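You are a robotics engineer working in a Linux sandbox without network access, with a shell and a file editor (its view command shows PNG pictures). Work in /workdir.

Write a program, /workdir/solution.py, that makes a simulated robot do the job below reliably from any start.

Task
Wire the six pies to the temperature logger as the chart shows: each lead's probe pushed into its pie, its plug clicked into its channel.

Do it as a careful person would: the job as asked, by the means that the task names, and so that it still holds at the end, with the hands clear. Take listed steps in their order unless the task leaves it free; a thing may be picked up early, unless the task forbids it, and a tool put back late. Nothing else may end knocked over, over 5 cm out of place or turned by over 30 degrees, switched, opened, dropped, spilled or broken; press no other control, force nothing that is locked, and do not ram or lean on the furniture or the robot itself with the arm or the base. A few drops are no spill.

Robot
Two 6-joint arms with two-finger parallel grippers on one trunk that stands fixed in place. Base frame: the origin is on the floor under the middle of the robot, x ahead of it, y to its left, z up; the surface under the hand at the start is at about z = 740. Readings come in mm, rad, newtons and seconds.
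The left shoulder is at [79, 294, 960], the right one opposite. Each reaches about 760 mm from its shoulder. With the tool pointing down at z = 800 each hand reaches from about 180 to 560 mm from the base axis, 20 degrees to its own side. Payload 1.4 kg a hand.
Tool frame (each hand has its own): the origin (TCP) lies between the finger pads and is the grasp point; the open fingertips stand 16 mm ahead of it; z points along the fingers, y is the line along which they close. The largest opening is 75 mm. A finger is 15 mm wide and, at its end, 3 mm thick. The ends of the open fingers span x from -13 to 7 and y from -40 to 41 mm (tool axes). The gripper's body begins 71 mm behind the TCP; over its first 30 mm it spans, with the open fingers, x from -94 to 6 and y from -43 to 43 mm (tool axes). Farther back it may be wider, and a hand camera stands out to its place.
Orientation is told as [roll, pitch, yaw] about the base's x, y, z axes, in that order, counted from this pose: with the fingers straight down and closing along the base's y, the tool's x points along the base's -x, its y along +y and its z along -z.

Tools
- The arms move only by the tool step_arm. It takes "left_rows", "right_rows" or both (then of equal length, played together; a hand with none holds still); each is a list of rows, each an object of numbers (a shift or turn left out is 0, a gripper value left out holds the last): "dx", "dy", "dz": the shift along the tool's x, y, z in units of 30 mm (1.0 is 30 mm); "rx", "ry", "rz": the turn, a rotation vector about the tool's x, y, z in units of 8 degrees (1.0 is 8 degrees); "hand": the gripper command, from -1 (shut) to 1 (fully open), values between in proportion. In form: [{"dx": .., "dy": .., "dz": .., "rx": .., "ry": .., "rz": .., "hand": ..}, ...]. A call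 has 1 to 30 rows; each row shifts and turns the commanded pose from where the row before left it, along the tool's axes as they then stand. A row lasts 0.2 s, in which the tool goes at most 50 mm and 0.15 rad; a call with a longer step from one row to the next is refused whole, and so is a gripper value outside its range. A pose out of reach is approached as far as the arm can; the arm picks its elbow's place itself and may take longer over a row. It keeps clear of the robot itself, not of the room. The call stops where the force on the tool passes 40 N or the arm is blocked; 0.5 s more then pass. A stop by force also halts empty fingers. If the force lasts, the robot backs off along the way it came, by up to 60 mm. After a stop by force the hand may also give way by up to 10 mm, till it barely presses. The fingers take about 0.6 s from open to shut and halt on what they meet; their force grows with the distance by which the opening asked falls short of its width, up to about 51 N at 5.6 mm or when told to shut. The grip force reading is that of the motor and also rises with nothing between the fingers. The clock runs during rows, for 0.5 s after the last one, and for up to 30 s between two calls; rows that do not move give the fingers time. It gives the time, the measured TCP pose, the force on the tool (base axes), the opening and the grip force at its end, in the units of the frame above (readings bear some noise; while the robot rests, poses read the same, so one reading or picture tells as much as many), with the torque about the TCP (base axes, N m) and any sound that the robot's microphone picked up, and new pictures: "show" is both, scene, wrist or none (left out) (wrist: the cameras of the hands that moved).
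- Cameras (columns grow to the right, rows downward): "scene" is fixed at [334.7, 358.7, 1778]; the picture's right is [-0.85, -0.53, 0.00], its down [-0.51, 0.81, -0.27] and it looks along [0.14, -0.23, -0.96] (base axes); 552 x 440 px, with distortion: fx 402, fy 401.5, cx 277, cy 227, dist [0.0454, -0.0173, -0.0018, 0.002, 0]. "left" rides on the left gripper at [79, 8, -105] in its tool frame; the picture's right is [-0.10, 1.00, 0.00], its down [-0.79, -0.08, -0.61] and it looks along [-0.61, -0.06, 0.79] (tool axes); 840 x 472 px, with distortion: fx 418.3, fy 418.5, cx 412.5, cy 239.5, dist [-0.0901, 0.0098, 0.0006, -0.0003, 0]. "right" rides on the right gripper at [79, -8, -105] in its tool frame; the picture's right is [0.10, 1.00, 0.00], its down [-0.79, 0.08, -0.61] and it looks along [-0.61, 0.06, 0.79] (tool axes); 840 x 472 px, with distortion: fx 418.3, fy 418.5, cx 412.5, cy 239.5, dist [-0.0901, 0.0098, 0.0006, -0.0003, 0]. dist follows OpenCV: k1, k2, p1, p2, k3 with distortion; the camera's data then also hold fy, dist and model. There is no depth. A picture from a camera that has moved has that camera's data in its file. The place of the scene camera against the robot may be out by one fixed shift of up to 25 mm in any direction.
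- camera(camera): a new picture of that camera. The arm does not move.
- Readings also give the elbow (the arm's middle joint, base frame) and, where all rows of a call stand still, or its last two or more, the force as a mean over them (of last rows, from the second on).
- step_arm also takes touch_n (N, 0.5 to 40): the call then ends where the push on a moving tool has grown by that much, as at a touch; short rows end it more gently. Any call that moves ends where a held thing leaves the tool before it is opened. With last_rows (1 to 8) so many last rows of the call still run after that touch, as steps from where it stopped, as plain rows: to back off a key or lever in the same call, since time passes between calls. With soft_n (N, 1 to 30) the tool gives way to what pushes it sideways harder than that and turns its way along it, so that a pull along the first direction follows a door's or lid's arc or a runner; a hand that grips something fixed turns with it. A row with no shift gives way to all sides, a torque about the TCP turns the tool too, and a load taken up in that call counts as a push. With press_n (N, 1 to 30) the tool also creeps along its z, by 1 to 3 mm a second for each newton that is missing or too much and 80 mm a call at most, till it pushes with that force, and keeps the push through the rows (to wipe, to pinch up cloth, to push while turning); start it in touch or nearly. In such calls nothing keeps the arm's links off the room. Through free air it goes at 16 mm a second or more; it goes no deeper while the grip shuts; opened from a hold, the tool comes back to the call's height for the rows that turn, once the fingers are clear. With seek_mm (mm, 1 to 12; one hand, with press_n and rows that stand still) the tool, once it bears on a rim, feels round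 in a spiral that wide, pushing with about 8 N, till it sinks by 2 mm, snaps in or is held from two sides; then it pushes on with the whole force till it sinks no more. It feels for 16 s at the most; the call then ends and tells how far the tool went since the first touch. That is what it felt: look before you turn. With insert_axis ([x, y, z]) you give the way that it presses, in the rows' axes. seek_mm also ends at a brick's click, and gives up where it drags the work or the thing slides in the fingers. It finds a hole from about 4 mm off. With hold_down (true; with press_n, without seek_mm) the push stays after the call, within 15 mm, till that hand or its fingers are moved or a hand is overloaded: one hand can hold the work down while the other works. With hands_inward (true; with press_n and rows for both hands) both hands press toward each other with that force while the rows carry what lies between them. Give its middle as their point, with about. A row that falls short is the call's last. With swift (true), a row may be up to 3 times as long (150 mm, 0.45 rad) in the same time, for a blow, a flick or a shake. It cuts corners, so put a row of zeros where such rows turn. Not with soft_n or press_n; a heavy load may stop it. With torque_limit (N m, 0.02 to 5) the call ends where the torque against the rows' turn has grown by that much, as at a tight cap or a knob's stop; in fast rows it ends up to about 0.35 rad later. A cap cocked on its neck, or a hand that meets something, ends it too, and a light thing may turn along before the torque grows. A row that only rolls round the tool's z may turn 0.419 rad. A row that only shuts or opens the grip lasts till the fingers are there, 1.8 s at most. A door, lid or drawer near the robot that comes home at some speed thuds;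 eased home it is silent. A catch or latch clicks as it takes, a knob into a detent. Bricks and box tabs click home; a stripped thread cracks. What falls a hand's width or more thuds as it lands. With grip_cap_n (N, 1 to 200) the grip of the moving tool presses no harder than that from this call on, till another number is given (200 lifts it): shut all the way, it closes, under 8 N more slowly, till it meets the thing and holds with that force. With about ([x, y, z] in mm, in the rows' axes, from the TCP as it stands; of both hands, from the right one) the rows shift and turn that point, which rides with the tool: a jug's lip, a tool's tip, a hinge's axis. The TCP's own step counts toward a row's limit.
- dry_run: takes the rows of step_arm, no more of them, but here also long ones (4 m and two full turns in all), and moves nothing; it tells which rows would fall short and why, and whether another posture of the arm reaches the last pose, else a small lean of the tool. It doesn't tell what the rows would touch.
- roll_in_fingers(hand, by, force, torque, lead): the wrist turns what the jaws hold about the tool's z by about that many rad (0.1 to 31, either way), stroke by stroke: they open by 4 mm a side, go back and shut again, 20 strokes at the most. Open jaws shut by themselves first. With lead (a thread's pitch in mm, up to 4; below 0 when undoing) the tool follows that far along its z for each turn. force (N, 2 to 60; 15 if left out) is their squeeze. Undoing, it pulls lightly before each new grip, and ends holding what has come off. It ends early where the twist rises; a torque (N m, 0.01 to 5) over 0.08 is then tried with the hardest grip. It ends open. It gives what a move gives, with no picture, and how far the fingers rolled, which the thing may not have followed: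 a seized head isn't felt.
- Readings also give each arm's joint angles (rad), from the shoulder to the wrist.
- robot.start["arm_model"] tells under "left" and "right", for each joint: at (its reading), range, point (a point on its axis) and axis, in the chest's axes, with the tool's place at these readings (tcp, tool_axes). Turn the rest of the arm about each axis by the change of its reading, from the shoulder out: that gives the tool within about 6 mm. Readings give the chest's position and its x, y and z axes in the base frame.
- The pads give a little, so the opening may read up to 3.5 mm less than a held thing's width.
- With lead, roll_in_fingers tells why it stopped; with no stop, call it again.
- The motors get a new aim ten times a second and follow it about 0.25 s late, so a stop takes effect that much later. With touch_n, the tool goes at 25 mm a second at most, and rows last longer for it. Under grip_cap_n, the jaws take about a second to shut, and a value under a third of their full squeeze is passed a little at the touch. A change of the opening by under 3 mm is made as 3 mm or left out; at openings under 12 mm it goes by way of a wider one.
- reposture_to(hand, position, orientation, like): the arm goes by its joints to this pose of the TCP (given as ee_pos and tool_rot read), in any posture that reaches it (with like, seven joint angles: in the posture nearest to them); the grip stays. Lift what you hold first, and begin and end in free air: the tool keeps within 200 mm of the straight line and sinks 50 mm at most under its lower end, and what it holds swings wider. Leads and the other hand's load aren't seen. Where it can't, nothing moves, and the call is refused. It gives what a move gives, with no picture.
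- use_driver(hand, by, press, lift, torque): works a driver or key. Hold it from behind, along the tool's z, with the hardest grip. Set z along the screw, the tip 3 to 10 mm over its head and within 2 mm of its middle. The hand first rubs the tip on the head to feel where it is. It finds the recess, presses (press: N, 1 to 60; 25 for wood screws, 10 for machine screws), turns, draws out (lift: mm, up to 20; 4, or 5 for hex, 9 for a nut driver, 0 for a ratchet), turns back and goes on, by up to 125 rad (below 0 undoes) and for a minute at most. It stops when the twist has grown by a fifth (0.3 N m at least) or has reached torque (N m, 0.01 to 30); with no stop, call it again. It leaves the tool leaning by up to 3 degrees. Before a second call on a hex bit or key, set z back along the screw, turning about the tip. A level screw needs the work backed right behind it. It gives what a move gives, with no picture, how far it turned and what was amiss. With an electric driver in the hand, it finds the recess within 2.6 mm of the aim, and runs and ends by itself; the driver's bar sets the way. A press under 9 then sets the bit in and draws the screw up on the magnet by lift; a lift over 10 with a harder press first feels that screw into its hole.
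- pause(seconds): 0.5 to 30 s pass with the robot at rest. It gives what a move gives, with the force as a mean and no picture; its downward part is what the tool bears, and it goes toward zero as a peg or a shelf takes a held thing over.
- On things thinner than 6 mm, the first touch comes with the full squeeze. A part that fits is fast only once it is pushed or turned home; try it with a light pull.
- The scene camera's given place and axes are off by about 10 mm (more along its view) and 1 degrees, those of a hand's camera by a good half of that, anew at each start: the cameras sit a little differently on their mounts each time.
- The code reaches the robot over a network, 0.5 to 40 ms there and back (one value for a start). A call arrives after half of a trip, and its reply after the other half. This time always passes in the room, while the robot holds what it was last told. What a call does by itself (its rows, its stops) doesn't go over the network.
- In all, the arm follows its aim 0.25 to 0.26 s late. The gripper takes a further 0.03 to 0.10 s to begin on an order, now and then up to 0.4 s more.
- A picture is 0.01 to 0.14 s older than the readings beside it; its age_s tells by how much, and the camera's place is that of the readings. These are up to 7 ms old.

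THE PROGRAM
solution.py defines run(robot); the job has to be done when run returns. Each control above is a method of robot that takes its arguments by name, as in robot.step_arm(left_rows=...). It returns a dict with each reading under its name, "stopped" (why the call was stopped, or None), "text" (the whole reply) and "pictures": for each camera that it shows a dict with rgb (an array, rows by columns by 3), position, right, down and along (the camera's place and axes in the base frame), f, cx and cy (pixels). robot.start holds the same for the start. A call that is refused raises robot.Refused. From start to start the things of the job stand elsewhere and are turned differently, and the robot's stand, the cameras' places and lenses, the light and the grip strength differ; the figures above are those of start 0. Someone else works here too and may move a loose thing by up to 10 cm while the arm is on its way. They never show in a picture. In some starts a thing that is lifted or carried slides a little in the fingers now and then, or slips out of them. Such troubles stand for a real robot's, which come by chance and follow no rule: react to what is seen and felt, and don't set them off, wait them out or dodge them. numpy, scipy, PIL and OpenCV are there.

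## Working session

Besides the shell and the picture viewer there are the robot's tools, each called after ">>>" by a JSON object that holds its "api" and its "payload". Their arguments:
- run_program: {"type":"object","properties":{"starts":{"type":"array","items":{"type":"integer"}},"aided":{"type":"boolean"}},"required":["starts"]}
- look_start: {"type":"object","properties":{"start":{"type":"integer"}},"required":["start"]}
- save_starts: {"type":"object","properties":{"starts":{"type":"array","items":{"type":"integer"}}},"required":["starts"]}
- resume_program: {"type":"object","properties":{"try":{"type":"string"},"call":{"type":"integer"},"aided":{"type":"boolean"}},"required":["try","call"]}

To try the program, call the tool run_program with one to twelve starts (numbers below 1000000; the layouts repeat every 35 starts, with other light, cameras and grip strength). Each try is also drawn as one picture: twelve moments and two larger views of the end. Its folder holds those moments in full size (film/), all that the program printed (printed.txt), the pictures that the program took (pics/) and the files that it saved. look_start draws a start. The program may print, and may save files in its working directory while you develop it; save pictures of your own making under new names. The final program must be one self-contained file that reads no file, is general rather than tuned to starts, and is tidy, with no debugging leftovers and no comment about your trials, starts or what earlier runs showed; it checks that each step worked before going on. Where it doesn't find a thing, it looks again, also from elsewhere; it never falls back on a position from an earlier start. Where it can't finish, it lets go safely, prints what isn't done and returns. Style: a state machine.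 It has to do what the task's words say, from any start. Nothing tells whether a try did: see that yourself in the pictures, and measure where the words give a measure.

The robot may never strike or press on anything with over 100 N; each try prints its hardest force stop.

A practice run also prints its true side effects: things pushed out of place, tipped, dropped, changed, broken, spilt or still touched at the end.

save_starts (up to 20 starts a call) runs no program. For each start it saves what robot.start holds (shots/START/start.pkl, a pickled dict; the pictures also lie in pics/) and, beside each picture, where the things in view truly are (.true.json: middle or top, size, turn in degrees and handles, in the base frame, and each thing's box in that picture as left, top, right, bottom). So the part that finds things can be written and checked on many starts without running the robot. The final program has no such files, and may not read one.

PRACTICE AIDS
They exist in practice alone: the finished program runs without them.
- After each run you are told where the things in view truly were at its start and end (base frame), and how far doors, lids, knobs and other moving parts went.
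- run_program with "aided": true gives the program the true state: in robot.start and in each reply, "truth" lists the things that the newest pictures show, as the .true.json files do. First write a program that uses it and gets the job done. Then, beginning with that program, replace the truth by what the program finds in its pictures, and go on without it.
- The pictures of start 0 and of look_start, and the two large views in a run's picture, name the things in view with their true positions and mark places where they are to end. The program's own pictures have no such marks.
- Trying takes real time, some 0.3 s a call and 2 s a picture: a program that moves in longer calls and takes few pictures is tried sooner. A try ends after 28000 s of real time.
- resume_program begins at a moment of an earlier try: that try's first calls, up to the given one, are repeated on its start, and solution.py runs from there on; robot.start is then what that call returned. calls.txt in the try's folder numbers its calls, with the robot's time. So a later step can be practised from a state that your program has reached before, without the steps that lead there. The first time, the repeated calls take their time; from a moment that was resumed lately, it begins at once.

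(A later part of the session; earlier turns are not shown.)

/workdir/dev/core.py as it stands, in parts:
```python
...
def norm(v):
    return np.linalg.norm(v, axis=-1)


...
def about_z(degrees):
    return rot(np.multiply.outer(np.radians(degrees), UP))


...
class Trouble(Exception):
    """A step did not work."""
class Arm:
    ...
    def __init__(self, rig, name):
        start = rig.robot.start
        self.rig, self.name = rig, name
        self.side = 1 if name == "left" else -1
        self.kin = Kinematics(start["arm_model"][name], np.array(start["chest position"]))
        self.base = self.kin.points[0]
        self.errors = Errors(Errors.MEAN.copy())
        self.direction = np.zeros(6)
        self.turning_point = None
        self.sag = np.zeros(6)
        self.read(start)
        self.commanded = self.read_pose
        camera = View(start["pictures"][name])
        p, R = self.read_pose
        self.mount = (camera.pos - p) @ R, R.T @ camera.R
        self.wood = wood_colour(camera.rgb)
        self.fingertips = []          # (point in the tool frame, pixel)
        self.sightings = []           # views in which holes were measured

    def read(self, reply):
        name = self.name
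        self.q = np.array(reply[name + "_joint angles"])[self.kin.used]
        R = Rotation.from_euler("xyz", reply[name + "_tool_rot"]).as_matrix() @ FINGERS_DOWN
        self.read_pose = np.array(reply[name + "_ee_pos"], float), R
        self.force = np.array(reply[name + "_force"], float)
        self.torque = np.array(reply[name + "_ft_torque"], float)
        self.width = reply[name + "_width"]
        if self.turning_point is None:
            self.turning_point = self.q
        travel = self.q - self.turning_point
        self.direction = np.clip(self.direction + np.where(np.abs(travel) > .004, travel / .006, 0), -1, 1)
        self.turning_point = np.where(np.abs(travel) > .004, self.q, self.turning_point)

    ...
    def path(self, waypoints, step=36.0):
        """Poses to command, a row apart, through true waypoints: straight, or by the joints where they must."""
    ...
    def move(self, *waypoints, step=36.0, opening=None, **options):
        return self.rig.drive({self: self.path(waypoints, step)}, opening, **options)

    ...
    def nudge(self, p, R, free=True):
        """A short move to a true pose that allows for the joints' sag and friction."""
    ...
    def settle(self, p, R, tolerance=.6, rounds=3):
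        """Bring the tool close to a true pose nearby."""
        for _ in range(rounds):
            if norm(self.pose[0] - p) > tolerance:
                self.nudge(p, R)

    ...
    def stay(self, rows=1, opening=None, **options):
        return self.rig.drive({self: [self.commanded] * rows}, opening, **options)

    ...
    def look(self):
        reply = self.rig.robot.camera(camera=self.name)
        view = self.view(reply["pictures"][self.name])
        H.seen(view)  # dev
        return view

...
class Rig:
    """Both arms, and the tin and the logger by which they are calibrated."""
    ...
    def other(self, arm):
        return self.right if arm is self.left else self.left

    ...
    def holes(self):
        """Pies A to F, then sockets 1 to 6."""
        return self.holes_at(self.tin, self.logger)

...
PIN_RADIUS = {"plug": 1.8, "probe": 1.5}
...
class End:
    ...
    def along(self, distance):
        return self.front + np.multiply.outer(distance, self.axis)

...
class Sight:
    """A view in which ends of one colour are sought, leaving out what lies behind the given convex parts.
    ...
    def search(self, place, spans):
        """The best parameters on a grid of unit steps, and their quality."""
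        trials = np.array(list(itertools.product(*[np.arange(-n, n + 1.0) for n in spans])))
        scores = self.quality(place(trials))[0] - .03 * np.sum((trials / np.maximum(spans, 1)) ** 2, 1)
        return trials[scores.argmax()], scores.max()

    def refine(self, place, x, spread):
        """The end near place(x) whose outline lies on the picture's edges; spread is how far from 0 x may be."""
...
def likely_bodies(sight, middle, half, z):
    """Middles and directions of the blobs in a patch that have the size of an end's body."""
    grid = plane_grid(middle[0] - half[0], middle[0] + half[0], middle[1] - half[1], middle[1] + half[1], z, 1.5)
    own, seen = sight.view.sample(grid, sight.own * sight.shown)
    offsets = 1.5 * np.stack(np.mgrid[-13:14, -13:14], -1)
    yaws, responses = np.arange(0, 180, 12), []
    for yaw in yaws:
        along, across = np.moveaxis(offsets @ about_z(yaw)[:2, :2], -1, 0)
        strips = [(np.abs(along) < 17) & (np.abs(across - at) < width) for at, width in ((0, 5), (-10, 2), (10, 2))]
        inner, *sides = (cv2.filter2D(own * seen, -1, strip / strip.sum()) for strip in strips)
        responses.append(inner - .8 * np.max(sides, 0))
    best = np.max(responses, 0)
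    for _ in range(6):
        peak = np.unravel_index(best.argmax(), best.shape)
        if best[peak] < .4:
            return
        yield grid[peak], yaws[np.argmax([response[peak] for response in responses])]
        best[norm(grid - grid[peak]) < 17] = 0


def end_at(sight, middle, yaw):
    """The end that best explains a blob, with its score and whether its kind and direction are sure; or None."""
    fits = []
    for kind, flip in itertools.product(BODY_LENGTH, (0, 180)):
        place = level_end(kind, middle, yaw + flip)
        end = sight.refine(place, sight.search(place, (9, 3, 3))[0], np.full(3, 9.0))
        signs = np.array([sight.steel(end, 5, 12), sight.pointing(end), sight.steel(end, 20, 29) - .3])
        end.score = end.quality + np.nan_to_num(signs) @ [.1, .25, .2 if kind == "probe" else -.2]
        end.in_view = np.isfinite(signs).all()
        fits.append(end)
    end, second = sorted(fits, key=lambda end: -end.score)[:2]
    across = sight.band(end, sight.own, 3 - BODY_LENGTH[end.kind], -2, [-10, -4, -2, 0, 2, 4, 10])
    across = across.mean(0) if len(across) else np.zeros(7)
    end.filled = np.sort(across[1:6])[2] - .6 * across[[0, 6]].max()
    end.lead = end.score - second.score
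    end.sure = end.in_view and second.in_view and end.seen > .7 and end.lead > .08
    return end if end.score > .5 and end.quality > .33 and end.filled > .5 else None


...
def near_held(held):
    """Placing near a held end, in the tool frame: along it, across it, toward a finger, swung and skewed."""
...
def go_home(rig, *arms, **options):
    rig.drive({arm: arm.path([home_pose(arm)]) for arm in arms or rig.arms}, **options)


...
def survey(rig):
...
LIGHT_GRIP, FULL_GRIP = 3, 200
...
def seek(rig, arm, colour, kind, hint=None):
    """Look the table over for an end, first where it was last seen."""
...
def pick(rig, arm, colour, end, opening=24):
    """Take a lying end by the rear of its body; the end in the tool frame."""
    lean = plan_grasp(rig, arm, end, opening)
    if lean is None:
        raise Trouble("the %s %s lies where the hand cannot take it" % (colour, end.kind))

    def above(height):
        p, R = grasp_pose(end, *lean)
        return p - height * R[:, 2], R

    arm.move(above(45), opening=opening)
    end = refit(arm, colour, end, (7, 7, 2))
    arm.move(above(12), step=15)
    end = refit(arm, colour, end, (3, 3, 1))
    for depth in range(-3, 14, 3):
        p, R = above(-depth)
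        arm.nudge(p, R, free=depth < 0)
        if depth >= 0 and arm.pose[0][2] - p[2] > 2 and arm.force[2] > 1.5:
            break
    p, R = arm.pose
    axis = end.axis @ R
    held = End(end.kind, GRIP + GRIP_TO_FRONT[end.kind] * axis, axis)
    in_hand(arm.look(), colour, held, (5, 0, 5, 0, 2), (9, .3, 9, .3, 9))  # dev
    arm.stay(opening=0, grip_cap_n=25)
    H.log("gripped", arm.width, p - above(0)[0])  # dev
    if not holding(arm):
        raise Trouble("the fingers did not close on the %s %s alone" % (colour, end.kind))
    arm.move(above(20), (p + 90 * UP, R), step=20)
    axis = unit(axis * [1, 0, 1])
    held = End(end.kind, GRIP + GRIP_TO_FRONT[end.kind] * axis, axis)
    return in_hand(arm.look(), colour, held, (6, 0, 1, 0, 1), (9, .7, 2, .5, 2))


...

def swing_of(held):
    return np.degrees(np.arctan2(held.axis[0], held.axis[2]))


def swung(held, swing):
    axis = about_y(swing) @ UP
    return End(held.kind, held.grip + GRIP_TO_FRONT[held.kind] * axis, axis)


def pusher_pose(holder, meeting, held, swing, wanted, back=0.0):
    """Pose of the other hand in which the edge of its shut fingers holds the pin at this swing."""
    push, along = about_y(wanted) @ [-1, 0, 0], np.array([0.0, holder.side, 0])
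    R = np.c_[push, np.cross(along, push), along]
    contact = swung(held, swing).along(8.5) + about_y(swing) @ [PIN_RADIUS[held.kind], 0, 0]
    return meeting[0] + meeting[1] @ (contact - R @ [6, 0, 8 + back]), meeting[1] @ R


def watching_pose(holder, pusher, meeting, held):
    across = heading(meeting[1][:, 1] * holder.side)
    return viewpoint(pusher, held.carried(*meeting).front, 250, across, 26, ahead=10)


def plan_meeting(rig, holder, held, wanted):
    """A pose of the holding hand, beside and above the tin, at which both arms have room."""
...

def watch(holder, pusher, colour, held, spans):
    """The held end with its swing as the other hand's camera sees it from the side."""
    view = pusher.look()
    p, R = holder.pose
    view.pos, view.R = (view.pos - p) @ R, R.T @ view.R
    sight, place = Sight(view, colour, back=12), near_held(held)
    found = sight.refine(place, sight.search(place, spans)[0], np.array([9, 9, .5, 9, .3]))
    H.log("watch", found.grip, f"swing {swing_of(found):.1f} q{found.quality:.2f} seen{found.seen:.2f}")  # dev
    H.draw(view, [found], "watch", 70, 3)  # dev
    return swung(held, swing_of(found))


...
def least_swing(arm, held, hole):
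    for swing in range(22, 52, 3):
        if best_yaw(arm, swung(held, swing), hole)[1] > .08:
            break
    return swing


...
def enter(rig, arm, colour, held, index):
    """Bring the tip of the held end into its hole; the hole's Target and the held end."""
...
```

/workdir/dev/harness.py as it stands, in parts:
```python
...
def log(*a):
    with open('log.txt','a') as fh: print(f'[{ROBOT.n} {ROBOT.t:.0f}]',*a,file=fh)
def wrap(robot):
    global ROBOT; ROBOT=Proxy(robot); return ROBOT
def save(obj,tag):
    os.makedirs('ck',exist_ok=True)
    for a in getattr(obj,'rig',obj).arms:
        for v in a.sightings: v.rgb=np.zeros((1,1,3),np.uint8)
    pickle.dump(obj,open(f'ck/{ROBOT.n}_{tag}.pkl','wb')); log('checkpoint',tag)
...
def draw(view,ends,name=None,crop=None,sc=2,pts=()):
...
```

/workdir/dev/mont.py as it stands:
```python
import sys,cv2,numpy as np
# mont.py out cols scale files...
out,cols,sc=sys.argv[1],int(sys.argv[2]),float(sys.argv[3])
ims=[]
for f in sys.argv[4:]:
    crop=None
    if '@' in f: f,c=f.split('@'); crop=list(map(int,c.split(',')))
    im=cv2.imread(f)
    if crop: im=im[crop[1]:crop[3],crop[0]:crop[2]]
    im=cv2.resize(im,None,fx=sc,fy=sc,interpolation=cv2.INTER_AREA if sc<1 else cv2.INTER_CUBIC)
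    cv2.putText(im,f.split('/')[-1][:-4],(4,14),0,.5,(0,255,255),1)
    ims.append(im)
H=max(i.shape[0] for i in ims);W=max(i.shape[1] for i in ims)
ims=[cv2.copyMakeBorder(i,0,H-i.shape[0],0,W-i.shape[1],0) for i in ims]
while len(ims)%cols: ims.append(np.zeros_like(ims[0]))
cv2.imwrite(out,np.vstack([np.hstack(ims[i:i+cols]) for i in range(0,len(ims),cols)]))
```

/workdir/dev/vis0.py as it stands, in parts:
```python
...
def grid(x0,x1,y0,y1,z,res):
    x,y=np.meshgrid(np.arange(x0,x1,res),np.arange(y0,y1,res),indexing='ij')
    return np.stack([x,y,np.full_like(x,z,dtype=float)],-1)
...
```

View /workdir/tmp/m.png

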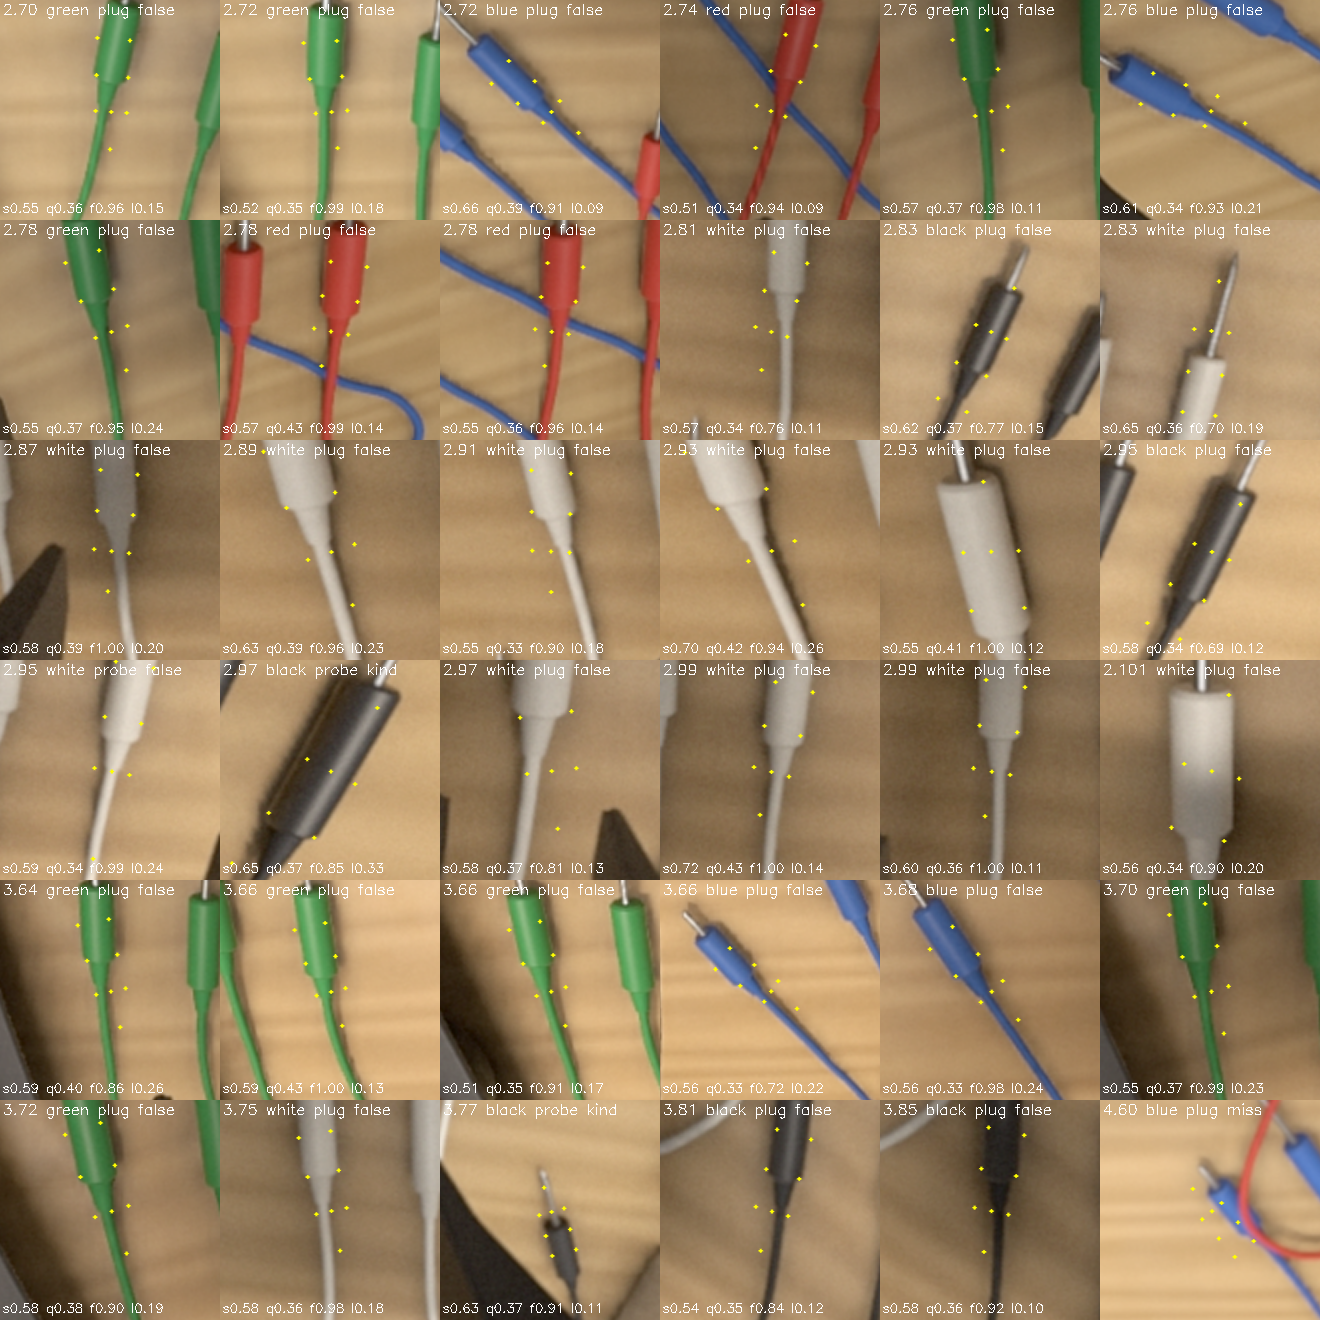

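```bash
cd /workdir; python3 - <<'E'
s=open('dev/p3_ends.py').read()
s=s.replace('''        yield grid[peak], yaws[np.argmax([response[peak] for response in responses])]
        best[norm(grid - grid[peak]) < 17] = 0
''','''        yaw = yaws[np.argmax([response[peak] for response in responses])]
        yield grid[peak], yaw
        best[np.all(np.abs((grid - grid[peak]) @ about_z(yaw)) < [34, 9, 1], -1)] = 0
''')
s=s.replace("end.seen > .7 and end.lead > .08","end.seen > .7 and end.lead > .08 and end.quality > .45")
open('dev/p3_ends.py','w').write(s)

s=open('dev/p5_pick.py').read()
s=s.replace("    arm.stay(opening=0, grip_cap_n=25)\n","    arm.stay(opening=0, grip_cap_n=FULL_GRIP)\n")
s=s.replace('''    arm.move(above(45), opening=opening)
''','''    p, R = above(50)
    arm.move((p + 12 * end.axis, R), opening=opening)
''')
open('dev/p5_pick.py','w').write(s)

s=open('dev/p2_arm.py').read()
s=s.replace('''        self.width = reply[name + "_width"]
''','''        self.width, self.squeeze = reply[name + "_width"], reply[name + "_gripper_force"]
''')
open('dev/p2_arm.py','w').write(s)

s=open('dev/p6_pivot.py').read()
s=s.replace("contact - R @ [6, 0, 8 + back]","contact - R @ (PUSHING_EDGE + [0, 0, back])")
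s=s.replace('''def swing_of(held):''','''PUSHING_EDGE = np.array([6.0, 0, 5])     # the point of the shut fingers that bears on the pin
LEVER = 8.5                              # how far ahead of the body it bears


def swing_of(held):''')
s=s.replace("along(8.5)","along(LEVER)")
a=s.index("def watch(")
s=s[:a]+'''def watch(holder, pusher, colour, held):
    """The held end with its swing as the other hand's camera sees it from the side."""
    view = pusher.look()
    p, R = holder.pose
    view.pos, view.R = (view.pos - p) @ R, R.T @ view.R
    sight, place = Sight(view, colour, back=13), near_held(swung(held, 55))
    x = 2 * sight.search(lambda x: place(2 * x), (7, 7, 0, 12, 0))[0]
    x = x + sight.search(lambda dx: place(x + dx), (2, 2, 0, 3, 0))[0]
    found = sight.refine(place, x, np.array([20, 20, .5, 50, .3]))
    H.log("watch", found.grip - held.grip, f"swing {swing_of(found):.1f} q{found.quality:.2f} seen{found.seen:.2f}")  # dev
    H.draw(view, [found], "watch", 70, 2)  # dev
    if found.quality < .35:
        raise Trouble("the held %s %s is not seen from the side" % (colour, held.kind))
    return swung(held, swing_of(found))


def loosen(arm):
    for _ in range(3):
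        arm.stay(opening=0, grip_cap_n=LIGHT_GRIP)
        if arm.squeeze < 13:
            return
        arm.stay(2, opening=0, grip_cap_n=FULL_GRIP)
    raise Trouble("the grip does not loosen")


def pivot(rig, holder, colour, held, least, most):
    """Swing the held end to between least and most; the end in the tool frame."""
    pusher = rig.other(holder)
    wanted = min(least + 7, (least + most) / 2)
    meeting = plan_meeting(rig, holder, held, wanted)
    p, R = holder.pose
    holder.move((np.r_[p[:2], max(p[2], 880)], R), meeting)
    aim = wanted + holder.swing_bias
    for _ in range(4):
        meeting = holder.pose
        touch = lambda swing, back=0: pusher_pose(holder, meeting, held, swing, wanted + 15, back)
        start = swing_of(held) + 25
        pusher.move(touch(start, 90), touch(start, 30), opening=0)
        pusher.settle(*touch(start), tolerance=2, rounds=2)
        loosen(holder)
        H.draw(pusher.look(), [], "before", sc=1); H.draw(holder.look(), [], "own", sc=1)  # dev
        reached = pushed = start
        for _ in range(6):
            pushed -= min(reached - aim, 40)
            pusher.nudge(*touch(pushed), free=False)
            (p, R), (edge_p, edge_R) = holder.pose, pusher.pose
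            x, _, z = (edge_p + edge_R @ PUSHING_EDGE - p) @ R - held.grip
            reached = np.degrees(np.arctan2(x, z) - PIN_RADIUS[held.kind] / np.hypot(x, z))
            H.log(f"pushed {pushed:.0f} reached {reached:.0f} aim {aim:.0f} lever {np.hypot(x, z):.0f}", holder.force, holder.width, holder.squeeze)  # dev
            if reached < aim + 3:
                break
        H.draw(pusher.look(), [], "pushed", sc=1)  # dev
        holder.stay(opening=0, grip_cap_n=FULL_GRIP)
        pusher.move(touch(reached + 20), touch(reached + 20, 60), watching_pose(holder, pusher, meeting, held))
        held = watch(holder, pusher, colour, held)
        holder.swing_bias = np.clip(reached - swing_of(held), -25, 15)
        if swing_of(held) <= most:
            break
        aim = wanted + holder.swing_bias
    return held
'''
open('dev/p6_pivot.py','w').write(s)
s=open('dev/p2_arm.py').read()
s=s.replace("        self.sag = np.zeros(6)\n        self.read","        self.sag = np.zeros(6)\n        self.swing_bias = 5.0         # how much farther than reckoned the other hand swings what this one holds\n        self.read")
open('dev/p2_arm.py','w').write(s)
E
cat > solution.py <<'E'
import sys; sys.path.insert(0,'/workdir/dev')
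from core import *
import harness as H, time, os
def run(robot):
    k=int(os.getcwd().split('start')[-1])
    rig=Rig(H.wrap(robot)); survey(rig); H.log(rig.tin,rig.logger); H.save(rig,'survey')
    arm,colour,index=(rig.left,'green',4) if k%2 else (rig.right,'black',1)
    e=seek(rig,arm,colour,'probe')
    held=pick(rig,arm,colour,e); H.save((rig),'picked')
    least=least_swing(arm,held,rig.holes[index]); H.log('least',least)
    held=pivot(rig,arm,colour,held,least,max(least+12,40))
    go_home(rig,rig.other(arm)); rig.held=held; H.save(rig,'pivoted')
    rig.target,rig.held=enter(rig,arm,colour,held,index); H.save(rig,'entered')
E
python3 dev/build.py; python3 dev/ev.py
```

```text
green {('ok', True): 55, ('kind', False): 1, ('ok', False): 1} ok score pct [0.78, 0.8, 0.97] q [0.51, 0.61, 0.75]
blue {('ok', True): 43, ('ok', False): 4, ('miss', False): 2, ('kind', True): 1, ('kind', False): 1} ok score pct [0.69, 0.72, 0.93] q [0.46, 0.49, 0.62]
red {('ok', True): 25, ('ok', False): 3} ok score pct [0.72, 0.81, 0.94] q [0.56, 0.6, 0.67]
black {('ok', True): 82, ('ok', False): 12, ('flip', False): 4, ('kind', False): 2, ('false', False): 1} ok score pct [0.75, 0.81, 1.05] q [0.51, 0.6, 0.78]
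white {('ok', False): 20, ('ok', True): 53, ('kind', False): 8, ('flip', False): 2, ('kind', True): 1, ('flip', True): 1} ok score pct [0.72, 0.8, 0.95] q [0.46, 0.52, 0.71]
7
```

>>> {"api": "run_program", "payload": {"starts": [0,1], "aided": true}}

```text
start 0: the program crashed; ended at 113 s after 105 calls; force stops 0; side effects: lg black lead probe is still touched; lg black lead is still touched; picture: runs/014_start0/film.png
truly, at the start (base frame, mm): red lead middle [533.0, 528.0, 743.0]; red probe middle [405.0, 489.0, 746.0], turned -65.0 degrees; red plug middle [426.0, 457.0, 746.0], turned -65.0 degrees; blue lead middle [609.0, 323.0, 743.0]; blue probe middle [493.0, 390.0, 746.0], turned -112.0 degrees; blue plug middle [485.0, 353.0, 746.0], turned -112.0 degrees; green lead middle [584.0, 233.0, 743.0]; green probe middle [461.0, 288.0, 746.0], turned -106.0 degrees; green plug middle [457.0, 250.0, 746.0], turned -106.0 degrees; black lead middle [498.0, -160.0, 743.0]; black probe middle [372.0, -112.0, 746.0], turned -103.0 degrees; black plug middle [370.0, -151.0, 746.0], turned -103.0 degrees; white lead middle [580.0, -225.0, 743.0]; white probe middle [445.0, -223.0, 746.0], turned -83.0 degrees; white plug middle [456.0, -260.0, 746.0], turned -83.0 degrees; purple lead middle [537.0, -385.0, 743.0]
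truly, at the end (base frame, mm): red lead middle [533.0, 528.0, 743.0]; red probe middle [405.0, 489.0, 746.0], turned -65.0 degrees; red plug middle [426.0, 457.0, 746.0], turned -65.0 degrees; blue lead middle [609.0, 323.0, 743.0]; blue probe middle [493.0, 390.0, 746.0], turned -112.0 degrees; blue plug middle [485.0, 353.0, 746.0], turned -112.0 degrees; green lead middle [584.0, 233.0, 743.0]; green probe middle [461.0, 288.0, 746.0], turned -106.0 degrees; green plug middle [457.0, 250.0, 746.0], turned -106.0 degrees; black lead middle [460.0, -47.0, 825.0]; black probe middle [398.0, -34.0, 907.0], turned -72.0 degrees; black plug middle [368.0, -152.0, 746.0], turned -48.0 degrees; white lead middle [580.0, -225.0, 743.0]; white probe middle [445.0, -223.0, 746.0], turned -83.0 degrees; white plug middle [456.0, -260.0, 746.0], turned -83.0 degrees; purple lead middle [537.0, -385.0, 743.0]
Traceback (most recent call last):
  File "solution.py", line 13, in run
    rig.target,rig.held=enter(rig,arm,colour,held,index); H.save(rig,'entered')
                        ~~~~~^^^^^^^^^^^^^^^^^^^^^^^^^^^
  File "/workdir/dev/core.py", line 1327, in enter
    arm.move(upright_pose(held, rig.holes[index] + 80 * UP, yaw), upright_pose(held, rig.holes[index] + 25 * UP, yaw))
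    ~~~~~~~~^^^^^^^^^^^^^^^^^^^^^^^^^^^^^^^^^^^^^^^^^^^^^^^^^^^^^^^^^^^^^^^^^^^^^^^^^^^^^^^^^^^^^^^^^^^^^^^^^^^^^^^^^^
  File "/workdir/dev/core.py", line 421, in move
    return self.rig.drive({self: self.path(waypoints, step)}, opening, **options)
                                 ~~~~~~~~~^^^^^^^^^^^^^^^^^
  File "/workdir/dev/core.py", line 386, in path
    raise Trouble("a pose is out of the %s arm's reach" % self.name)
core.Trouble: a pose is out of the right arm's reach

start 1: the program ran to its end; ended at 116 s after 112 calls; force stops 0; side effects: lg green lead probe is still touched; lg green lead is still touched; picture: runs/014_start1/film.png
truly, at the start (base frame, mm): red lead middle [410.0, 470.0, 743.0]; red probe middle [275.0, 465.0, 746.0], turned -80.0 degrees; red plug middle [288.0, 429.0, 746.0], turned -80.0 degrees; blue lead middle [503.0, 339.0, 744.0]; blue probe middle [375.0, 387.0, 746.0], turned -102.0 degrees; blue plug middle [378.0, 345.0, 746.0], turned -106.0 degrees; green lead middle [436.0, 317.0, 743.0]; green probe middle [303.0, 304.0, 746.0], turned -76.0 degrees; green plug middle [317.0, 269.0, 746.0], turned -76.0 degrees; black lead middle [473.0, -164.0, 743.0]; black probe middle [342.0, -135.0, 746.0], turned -94.0 degrees; black plug middle [345.0, -173.0, 746.0], turned -94.0 degrees; white lead middle [365.0, -208.0, 743.0]; white probe middle [238.0, -164.0, 746.0], turned -101.0 degrees; white plug middle [237.0, -203.0, 746.0], turned -101.0 degrees; purple lead middle [431.0, -257.0, 744.0]
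truly, at the end (base frame, mm): red lead middle [410.0, 470.0, 743.0]; red probe middle [275.0, 465.0, 746.0], turned -80.0 degrees; red plug middle [288.0, 429.0, 746.0], turned -80.0 degrees; blue lead middle [503.0, 346.0, 743.0]; green lead middle [358.0, 101.0, 821.0]; green probe middle [287.0, 62.0, 827.0], turned -153.0 degrees; green plug middle [293.0, 243.0, 749.0], turned 6.0 degrees; black lead middle [473.0, -164.0, 743.0]; black probe middle [342.0, -135.0, 746.0], turned -94.0 degrees; black plug middle [345.0, -173.0, 746.0], turned -94.0 degrees; white lead middle [365.0, -208.0, 743.0]; white probe middle [238.0, -164.0, 746.0], turned -101.0 degrees; white plug middle [237.0, -203.0, 746.0], turned -101.0 degrees; purple lead middle [431.0, -257.0, 744.0]; purple probe middle [300.0, -285.0, 746.0], turned -70.0 degrees; purple plug middle [318.0, -319.0, 746.0], turned -69.0 degrees
```

```bash
cd /workdir; cat runs/014_start0/log.txt runs/014_start1/log.txt | grep -v nudge | cut -c1-170
```

```text
[63 61] [432.8  92.   -3.6] [577.7  83.6   1.3]
[63 61] checkpoint survey
[65 62] ends black | plug [ 383.2 -143.1  745.8] -9 q0.76 s0.91 l0.12 f1.00 True | probe [ 393.  -105.6  745.8] -11 q0.65 s0.89 l0.16 f1.00 True
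[67 64] ends black | plug [ 383.  -144.   745.8] -12 q0.89 s1.11 l0.40 f1.00 True | probe [ 392.9 -107.3  745.8] -11 q0.78 s0.99 l0.23 f1.00 True
[67 64] grasp plan 0.0 0.0 gap 34 room 0.60
[69 66] refit [0.6 0.9 0. ] -11.1 q0.79 seen1.00
[71 68] refit [-3.1  2.   0. ] -10.6 q0.77 seen1.00
[75 71] in hand [-2.2 -0.3 10.9] [100.    0.6  -1. ] q0.82 seen1.00 w24.0
[76 72] gripped 10.9 [-0.  -0.6 -0.9]
[78 74] in hand [-2.9  0.2 12.2] [99.9 -0.3 -4.5] q0.79 seen0.84 w10.6
[78 74] checkpoint picked
[78 74] least 25
[78 74] meeting [-30. 130.  35.  20.] room 0.43
[86 87] pushed 78 reached 94 aim 37 lever 34 [ 2.5  0.1 -0.4] 11.5 5.3
[87 89] pushed 38 reached 57 aim 37 lever 32 [ 1.4  0.4 -0.2] 11.5 5.3
[88 90] pushed 17 reached 39 aim 37 lever 32 [ 1.6  0.1 -0.2] 11.5 5.0
[92 95] watch [-0.4  0.   0.5] swing 42.5 q0.98 seen1.00
[99 104] pushed 29 reached 41 aim 29 lever 30 [ 0.5  0.  -1.4] 11.5 4.2
[100 106] pushed 17 reached 27 aim 29 lever 31 [ 0.6 -0.5 -1.5] 11.5 4.8
[104 110] watch [-2.4  0.   0.2] swing 25.8 q0.96 seen1.00
[105 113] checkpoint pivoted
[65 65] [317.4  68.9  -1.3] [460.6  84.1   1.7]
[65 65] checkpoint survey
[67 66] ends green | probe [295.9 315.1 745.8] 16 q0.74 s0.94 l0.21 f1.00 True | plug [302.4 277.9 745.8] 15 q0.73 s0.82 l0.09 f1.00 True
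[69 68] ends green | probe [296.5 315.4 745.8] 16 q0.80 s1.10 l0.32 f1.00 True | plug [303.1 278.1 745.8] 15 q0.77 s1.00 l0.34 f1.00 True
[69 68] grasp plan 0.0 0.0 gap 74 room 0.81
[71 69] refit [1.3 0.8 0. ] 15.5 q0.83 seen1.00
[73 70] refit [0.8 2.1 0. ] 15.0 q0.80 seen0.98
[77 74] in hand [ 2.4  0.6 10.2] [100.   -1.2  -0.1] q0.79 seen0.97 w24.1
[78 75] gripped 11.2 [ 1.3 -0.7  0.9]
[80 77] in hand [ 1.8 -0.2 11.4] [99.9  0.9 -4.5] q0.74 seen0.81 w10.4
[80 77] checkpoint picked
[80 77] least 22
[80 77] meeting [-30. 130.  35.  20.] room 0.64
[88 90] pushed 78 reached 95 aim 34 lever 34 [ 0.5 -0.6 -0.8] 11.2 6.4
[89 92] pushed 38 reached 64 aim 34 lever 34 [ 0.8 -0.1 -1.4] 11.2 4.2
[90 94] pushed 7 reached 33 aim 34 lever 31 [ 0.7 -0.6 -0.7] 11.2 4.2
[94 99] watch [ 4.2 -0.1 -2.8] swing 19.4 q0.96 seen1.00
[95 103] checkpoint pivoted
[97 104] in hand [ 0.8 -0.2 13.4] [32.7 -0.3 94.5] q0.81 seen0.77 w10.4
[97 104] holes [(1, [1.6, 1.0]), (4, [1.3, 0.8]), (5, [1.6, 0.7])]
[99 106] in hand [ 0.8 -0.3 13.2] [33.2 -0.3 94.3] q0.82 seen0.76 w10.4
[99 106] holes [(1, [0.5, 0.3]), (4, [0.3, 0.2]), (5, [0.4, 0.2])]
[101 107] follow [-0.5 -0.8] match 0.99
[101 107] aim [0.4 1.4 4.7]
[104 110] follow [ 0.2 -0.7] match 0.98
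[104 110] aim [ 0.3 -0.9  4.5]
[107 112] follow [-0.2 -0.5] match 0.98
[107 112] aim [ 1.8 -0.2  5.6]
[110 114] follow [-0.7 -0.4] match 0.98
[110 114] aim [-0.6  1.6  4.4]
[112 116] follow [-0.4 -1.5] match 0.95
[112 116] touch [ 0.2 -0.2 -4.9] [ 0.4 -0.5  0.5]
[112 116] checkpoint entered
```

```bash
cd /workdir; grep nudge runs/014_start1/log.txt | cut -c1-150; grep nudge runs/014_start0/log.txt | cut -c1-150; D=runs/014_start1/dbg; python3 dev/mont.py tmp/m.png 4 0.55 $D/0087_before.png $D/0087_own.png $D/0090_pushed.png $D/0094_watch.png $D/0099_hand.png $D/0110_aim.png $D/0112_touch.png $(ls runs/014_start1/pics/*left.png | tail -1)
```

```text
[74 72] nudge left asked [ 2.7  1.8 -9. ] left [-0.2  1.4 -0.7] F [-0.6  0.2  0. ]
[75 73] nudge left asked [-0.2  1.4 -3.7] left [-0.9  1.1 -1.2] F [-3.  -1.9  3.3]
[76 74] nudge left asked [-0.9  1.1 -4.2] left [-1.3  0.7 -3.9] F [-1.   0.   5.6]
[83 86] nudge right asked [ 17.1  26.1 -10.4] left [ 1.8 -2.6 -0.5] F [-0.4 -0.4  0.3]
[84 87] nudge right asked [ 1.8 -2.6 -0.5] left [ 0.3 -1.2  1.7] F [-0.4  1.4  0.2]
[88 90] nudge right asked [ -1.  -10.6 -21.7] left [ -1.7  -4.3 -10.3] F [0.5 1.6 1.6]
[89 92] nudge right asked [ 11.1 -19.9 -25.7] left [  4.7 -10.  -10.9] F [-0.7  0.2  0.9]
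[90 94] nudge right asked [ 20.3 -21.5 -12.5] left [ 5.8 -9.7 -5.6] F [-0.9 -1.  -0.2]
[98 106] nudge left asked [ -0.3   2.5 -12.1] left [ 0.6 -0.4  0.2] F [0.1 1.1 0.6]
[100 107] nudge left asked [ 0.4 -0.6 -8.9] left [ 0.3 -0.5  0.1] F [ 0.9 -1.3  1.7]
[102 109] nudge left asked [-0.3 -1.2  0.3] left [1.2 0.1 1. ] F [-1.4  1.9 -2.1]
[103 110] nudge left asked [1.2 0.1 1. ] left [-0.6  0.5  0.3] F [ 2.2 -2.5  0.2]
[105 111] nudge left asked [-0.   0.7  0.5] left [ 0.9 -1.   1. ] F [-4.1  3.8 -1.5]
[106 112] nudge left asked [ 0.9 -1.   1. ] left [-1.3  0.2 -0.4] F [ 0.6 -0.1 -0.6]
[108 113] nudge left asked [-1.6  0.3 -0.6] left [ 0.3  1.2 -0.6] F [ 1.  -0.8 -0.3]
[109 114] nudge left asked [ 0.3  1.2 -0.6] left [ 0.7 -1.2  0.7] F [-0.6  0.6  0.3]
[111 116] nudge left asked [ 0.2 -1.2 -9.5] left [ 0.1  0.7 -0.6] F [ 0.4 -0.5  0.5]
[72 69] nudge right asked [ -0.2   0.5 -10.2] left [-1.2 -0.  -1.3] F [ 0.4 -0.1  1.3]
[73 70] nudge right asked [-1.2 -0.  -4.3] left [ 1.3 -0.6  0.6] F [0.2 0.  2.8]
[74 71] nudge right asked [ 1.3 -0.6 -2.4] left [ 0.   0.6 -2.1] F [-2.9 -0.5  2.2]
[81 83] nudge left asked [ 16.7 -24.9  -9.7] left [-0.4 -1.7  1.1] F [0.3 0.3 1.6]
[82 84] nudge left asked [-0.4 -1.7  1.1] left [-0.  -0.4 -0.4] F [ 0.2  0.  -0.1]
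[86 87] nudge left asked [ -1.5   8.9 -23.9] left [-2.3  4.3 -9.5] F [ 0.6 -0.9  1.3]
[87 89] nudge left asked [ 10.3  19.7 -25.1] left [ 0.2  6.6 -9.5] F [-0.1 -0.6  0.5]
[88 90] nudge left asked [ 10.4  14.6 -11.8] left [ 3.3  7.4 -6.7] F [-0.7 -0.9  1.6]
[94 100] nudge left asked [ 15.9 -25.3 -10.4] left [ 0.9 -0.3  2.4] F [-0.5  1.3  1.3]
[95 101] nudge left asked [ 0.9 -0.3  2.4] left [-1.1 -0.9 -0.2] F [ 0.2  0.2 -2.4]
[99 104] nudge left asked [ 14.2  15.  -11.8] left [ 1.1  6.7 -7.3] F [-1.9  0.4  1.8]
[100 106] nudge left asked [ 7.3 11.3 -7.9] left [ 2.7  6.1 -5. ] F [-0.3 -1.2 -0.1][ WARN:0@0.010] global loadsave.cpp:275 findDecoder imread_('runs/014_start1/dbg/0087_before.png'): can't open/read file: check file path/integrity
Traceback (most recent call last):
  File "/workdir/dev/mont.py", line 10, in <module>
    im=cv2.resize(im,None,fx=sc,fy=sc,interpolation=cv2.INTER_AREA if sc<1 else cv2.INTER_CUBIC)
cv2.error: OpenCV(4.12.0) /io/opencv/modules/imgproc/src/resize.cpp:4208: error: (-215:Assertion failed) !ssize.empty() in function 'resize'
```

View /workdir/tmp/m.png

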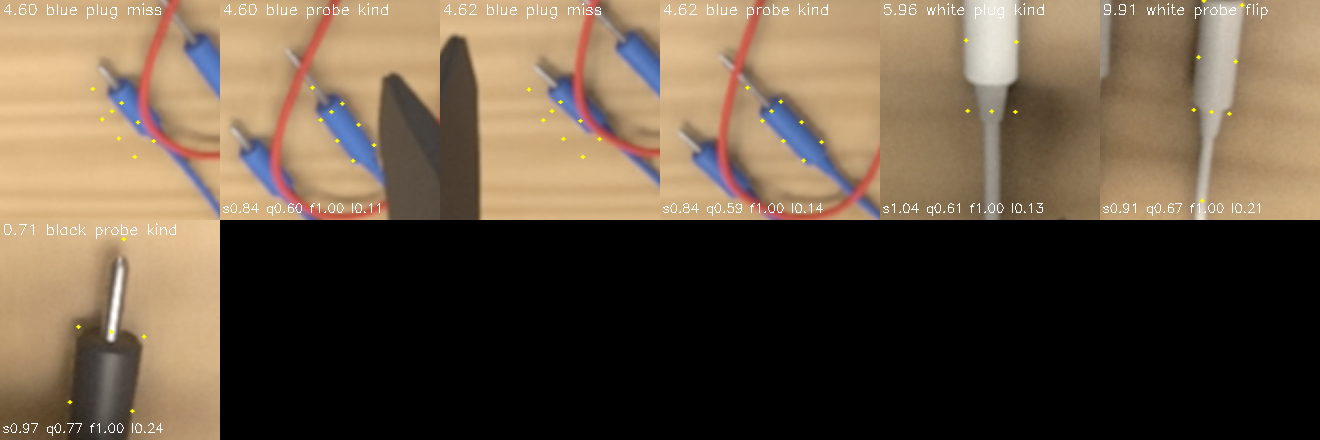

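```bash
cd /workdir && ls dev runs && wc -l dev/*.py && cat solution.py
```

```text
dev:
__pycache__
build.py
core.py
ev.py
harness.py
kin.py
lib.py
mont.py
p1_geom.py
p2_arm.py
p3_ends.py
p4_survey.py
p5_pick.py
p6_pivot.py
p7_insert.py
t1.py
t10.py
t11.py
t12.py
t13.py
t14.py
t15.py
t16.py
t17.py
t18.py
t19.py
t2.py
t20.py
t3.py
t4.py
t5.py
t6.py
t7.py
t8.py
t9.py
vis0.py

runs:
003_start0
004_start0
004_start1
004_start2
004_start3
005_start0
005_start1
006_start1
007_start1
008_start1
009_start1
010_start1
011_start1
012_start0
012_start1
013_start2
013_start3
013_start4
013_start5
013_start6
013_start7
013_start8
013_start9
014_start0
014_start1
     3 dev/build.py
  1357 dev/core.py
    66 dev/ev.py
    65 dev/harness.py
    38 dev/kin.py
    37 dev/lib.py
    16 dev/mont.py
   311 dev/p1_geom.py
   306 dev/p2_arm.py
   265 dev/p3_ends.py
   135 dev/p4_survey.py
   116 dev/p5_pick.py
   109 dev/p6_pivot.py
   115 dev/p7_insert.py
    22 dev/t1.py
    13 dev/t10.py
    11 dev/t11.py
    16 dev/t12.py
    15 dev/t13.py
    19 dev/t14.py
    18 dev/t15.py
    16 dev/t16.py
    12 dev/t17.py
    12 dev/t18.py
    17 dev/t19.py
    54 dev/t2.py
     8 dev/t20.py
    13 dev/t3.py
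    71 dev/t4.py
    40 dev/t5.py
    75 dev/t6.py
    27 dev/t7.py
    26 dev/t8.py
    19 dev/t9.py
    55 dev/vis0.py
  3498 total
import sys; sys.path.insert(0,'/workdir/dev')
from core import *
import harness as H, time, os
def run(robot):
    k=int(os.getcwd().split('start')[-1])
    rig=Rig(H.wrap(robot)); survey(rig); H.log(rig.tin,rig.logger); H.save(rig,'survey')
    arm,colour,index=(rig.left,'green',4) if k%2 else (rig.right,'black',1)
    e=seek(rig,arm,colour,'probe')
    held=pick(rig,arm,colour,e); H.save((rig),'picked')
    least=least_swing(arm,held,rig.holes[index]); H.log('least',least)
    held=pivot(rig,arm,colour,held,least,max(least+12,40))
    go_home(rig,rig.other(arm)); rig.held=held; H.save(rig,'pivoted')
    rig.target,rig.held=enter(rig,arm,colour,held,index); H.save(rig,'entered')
```

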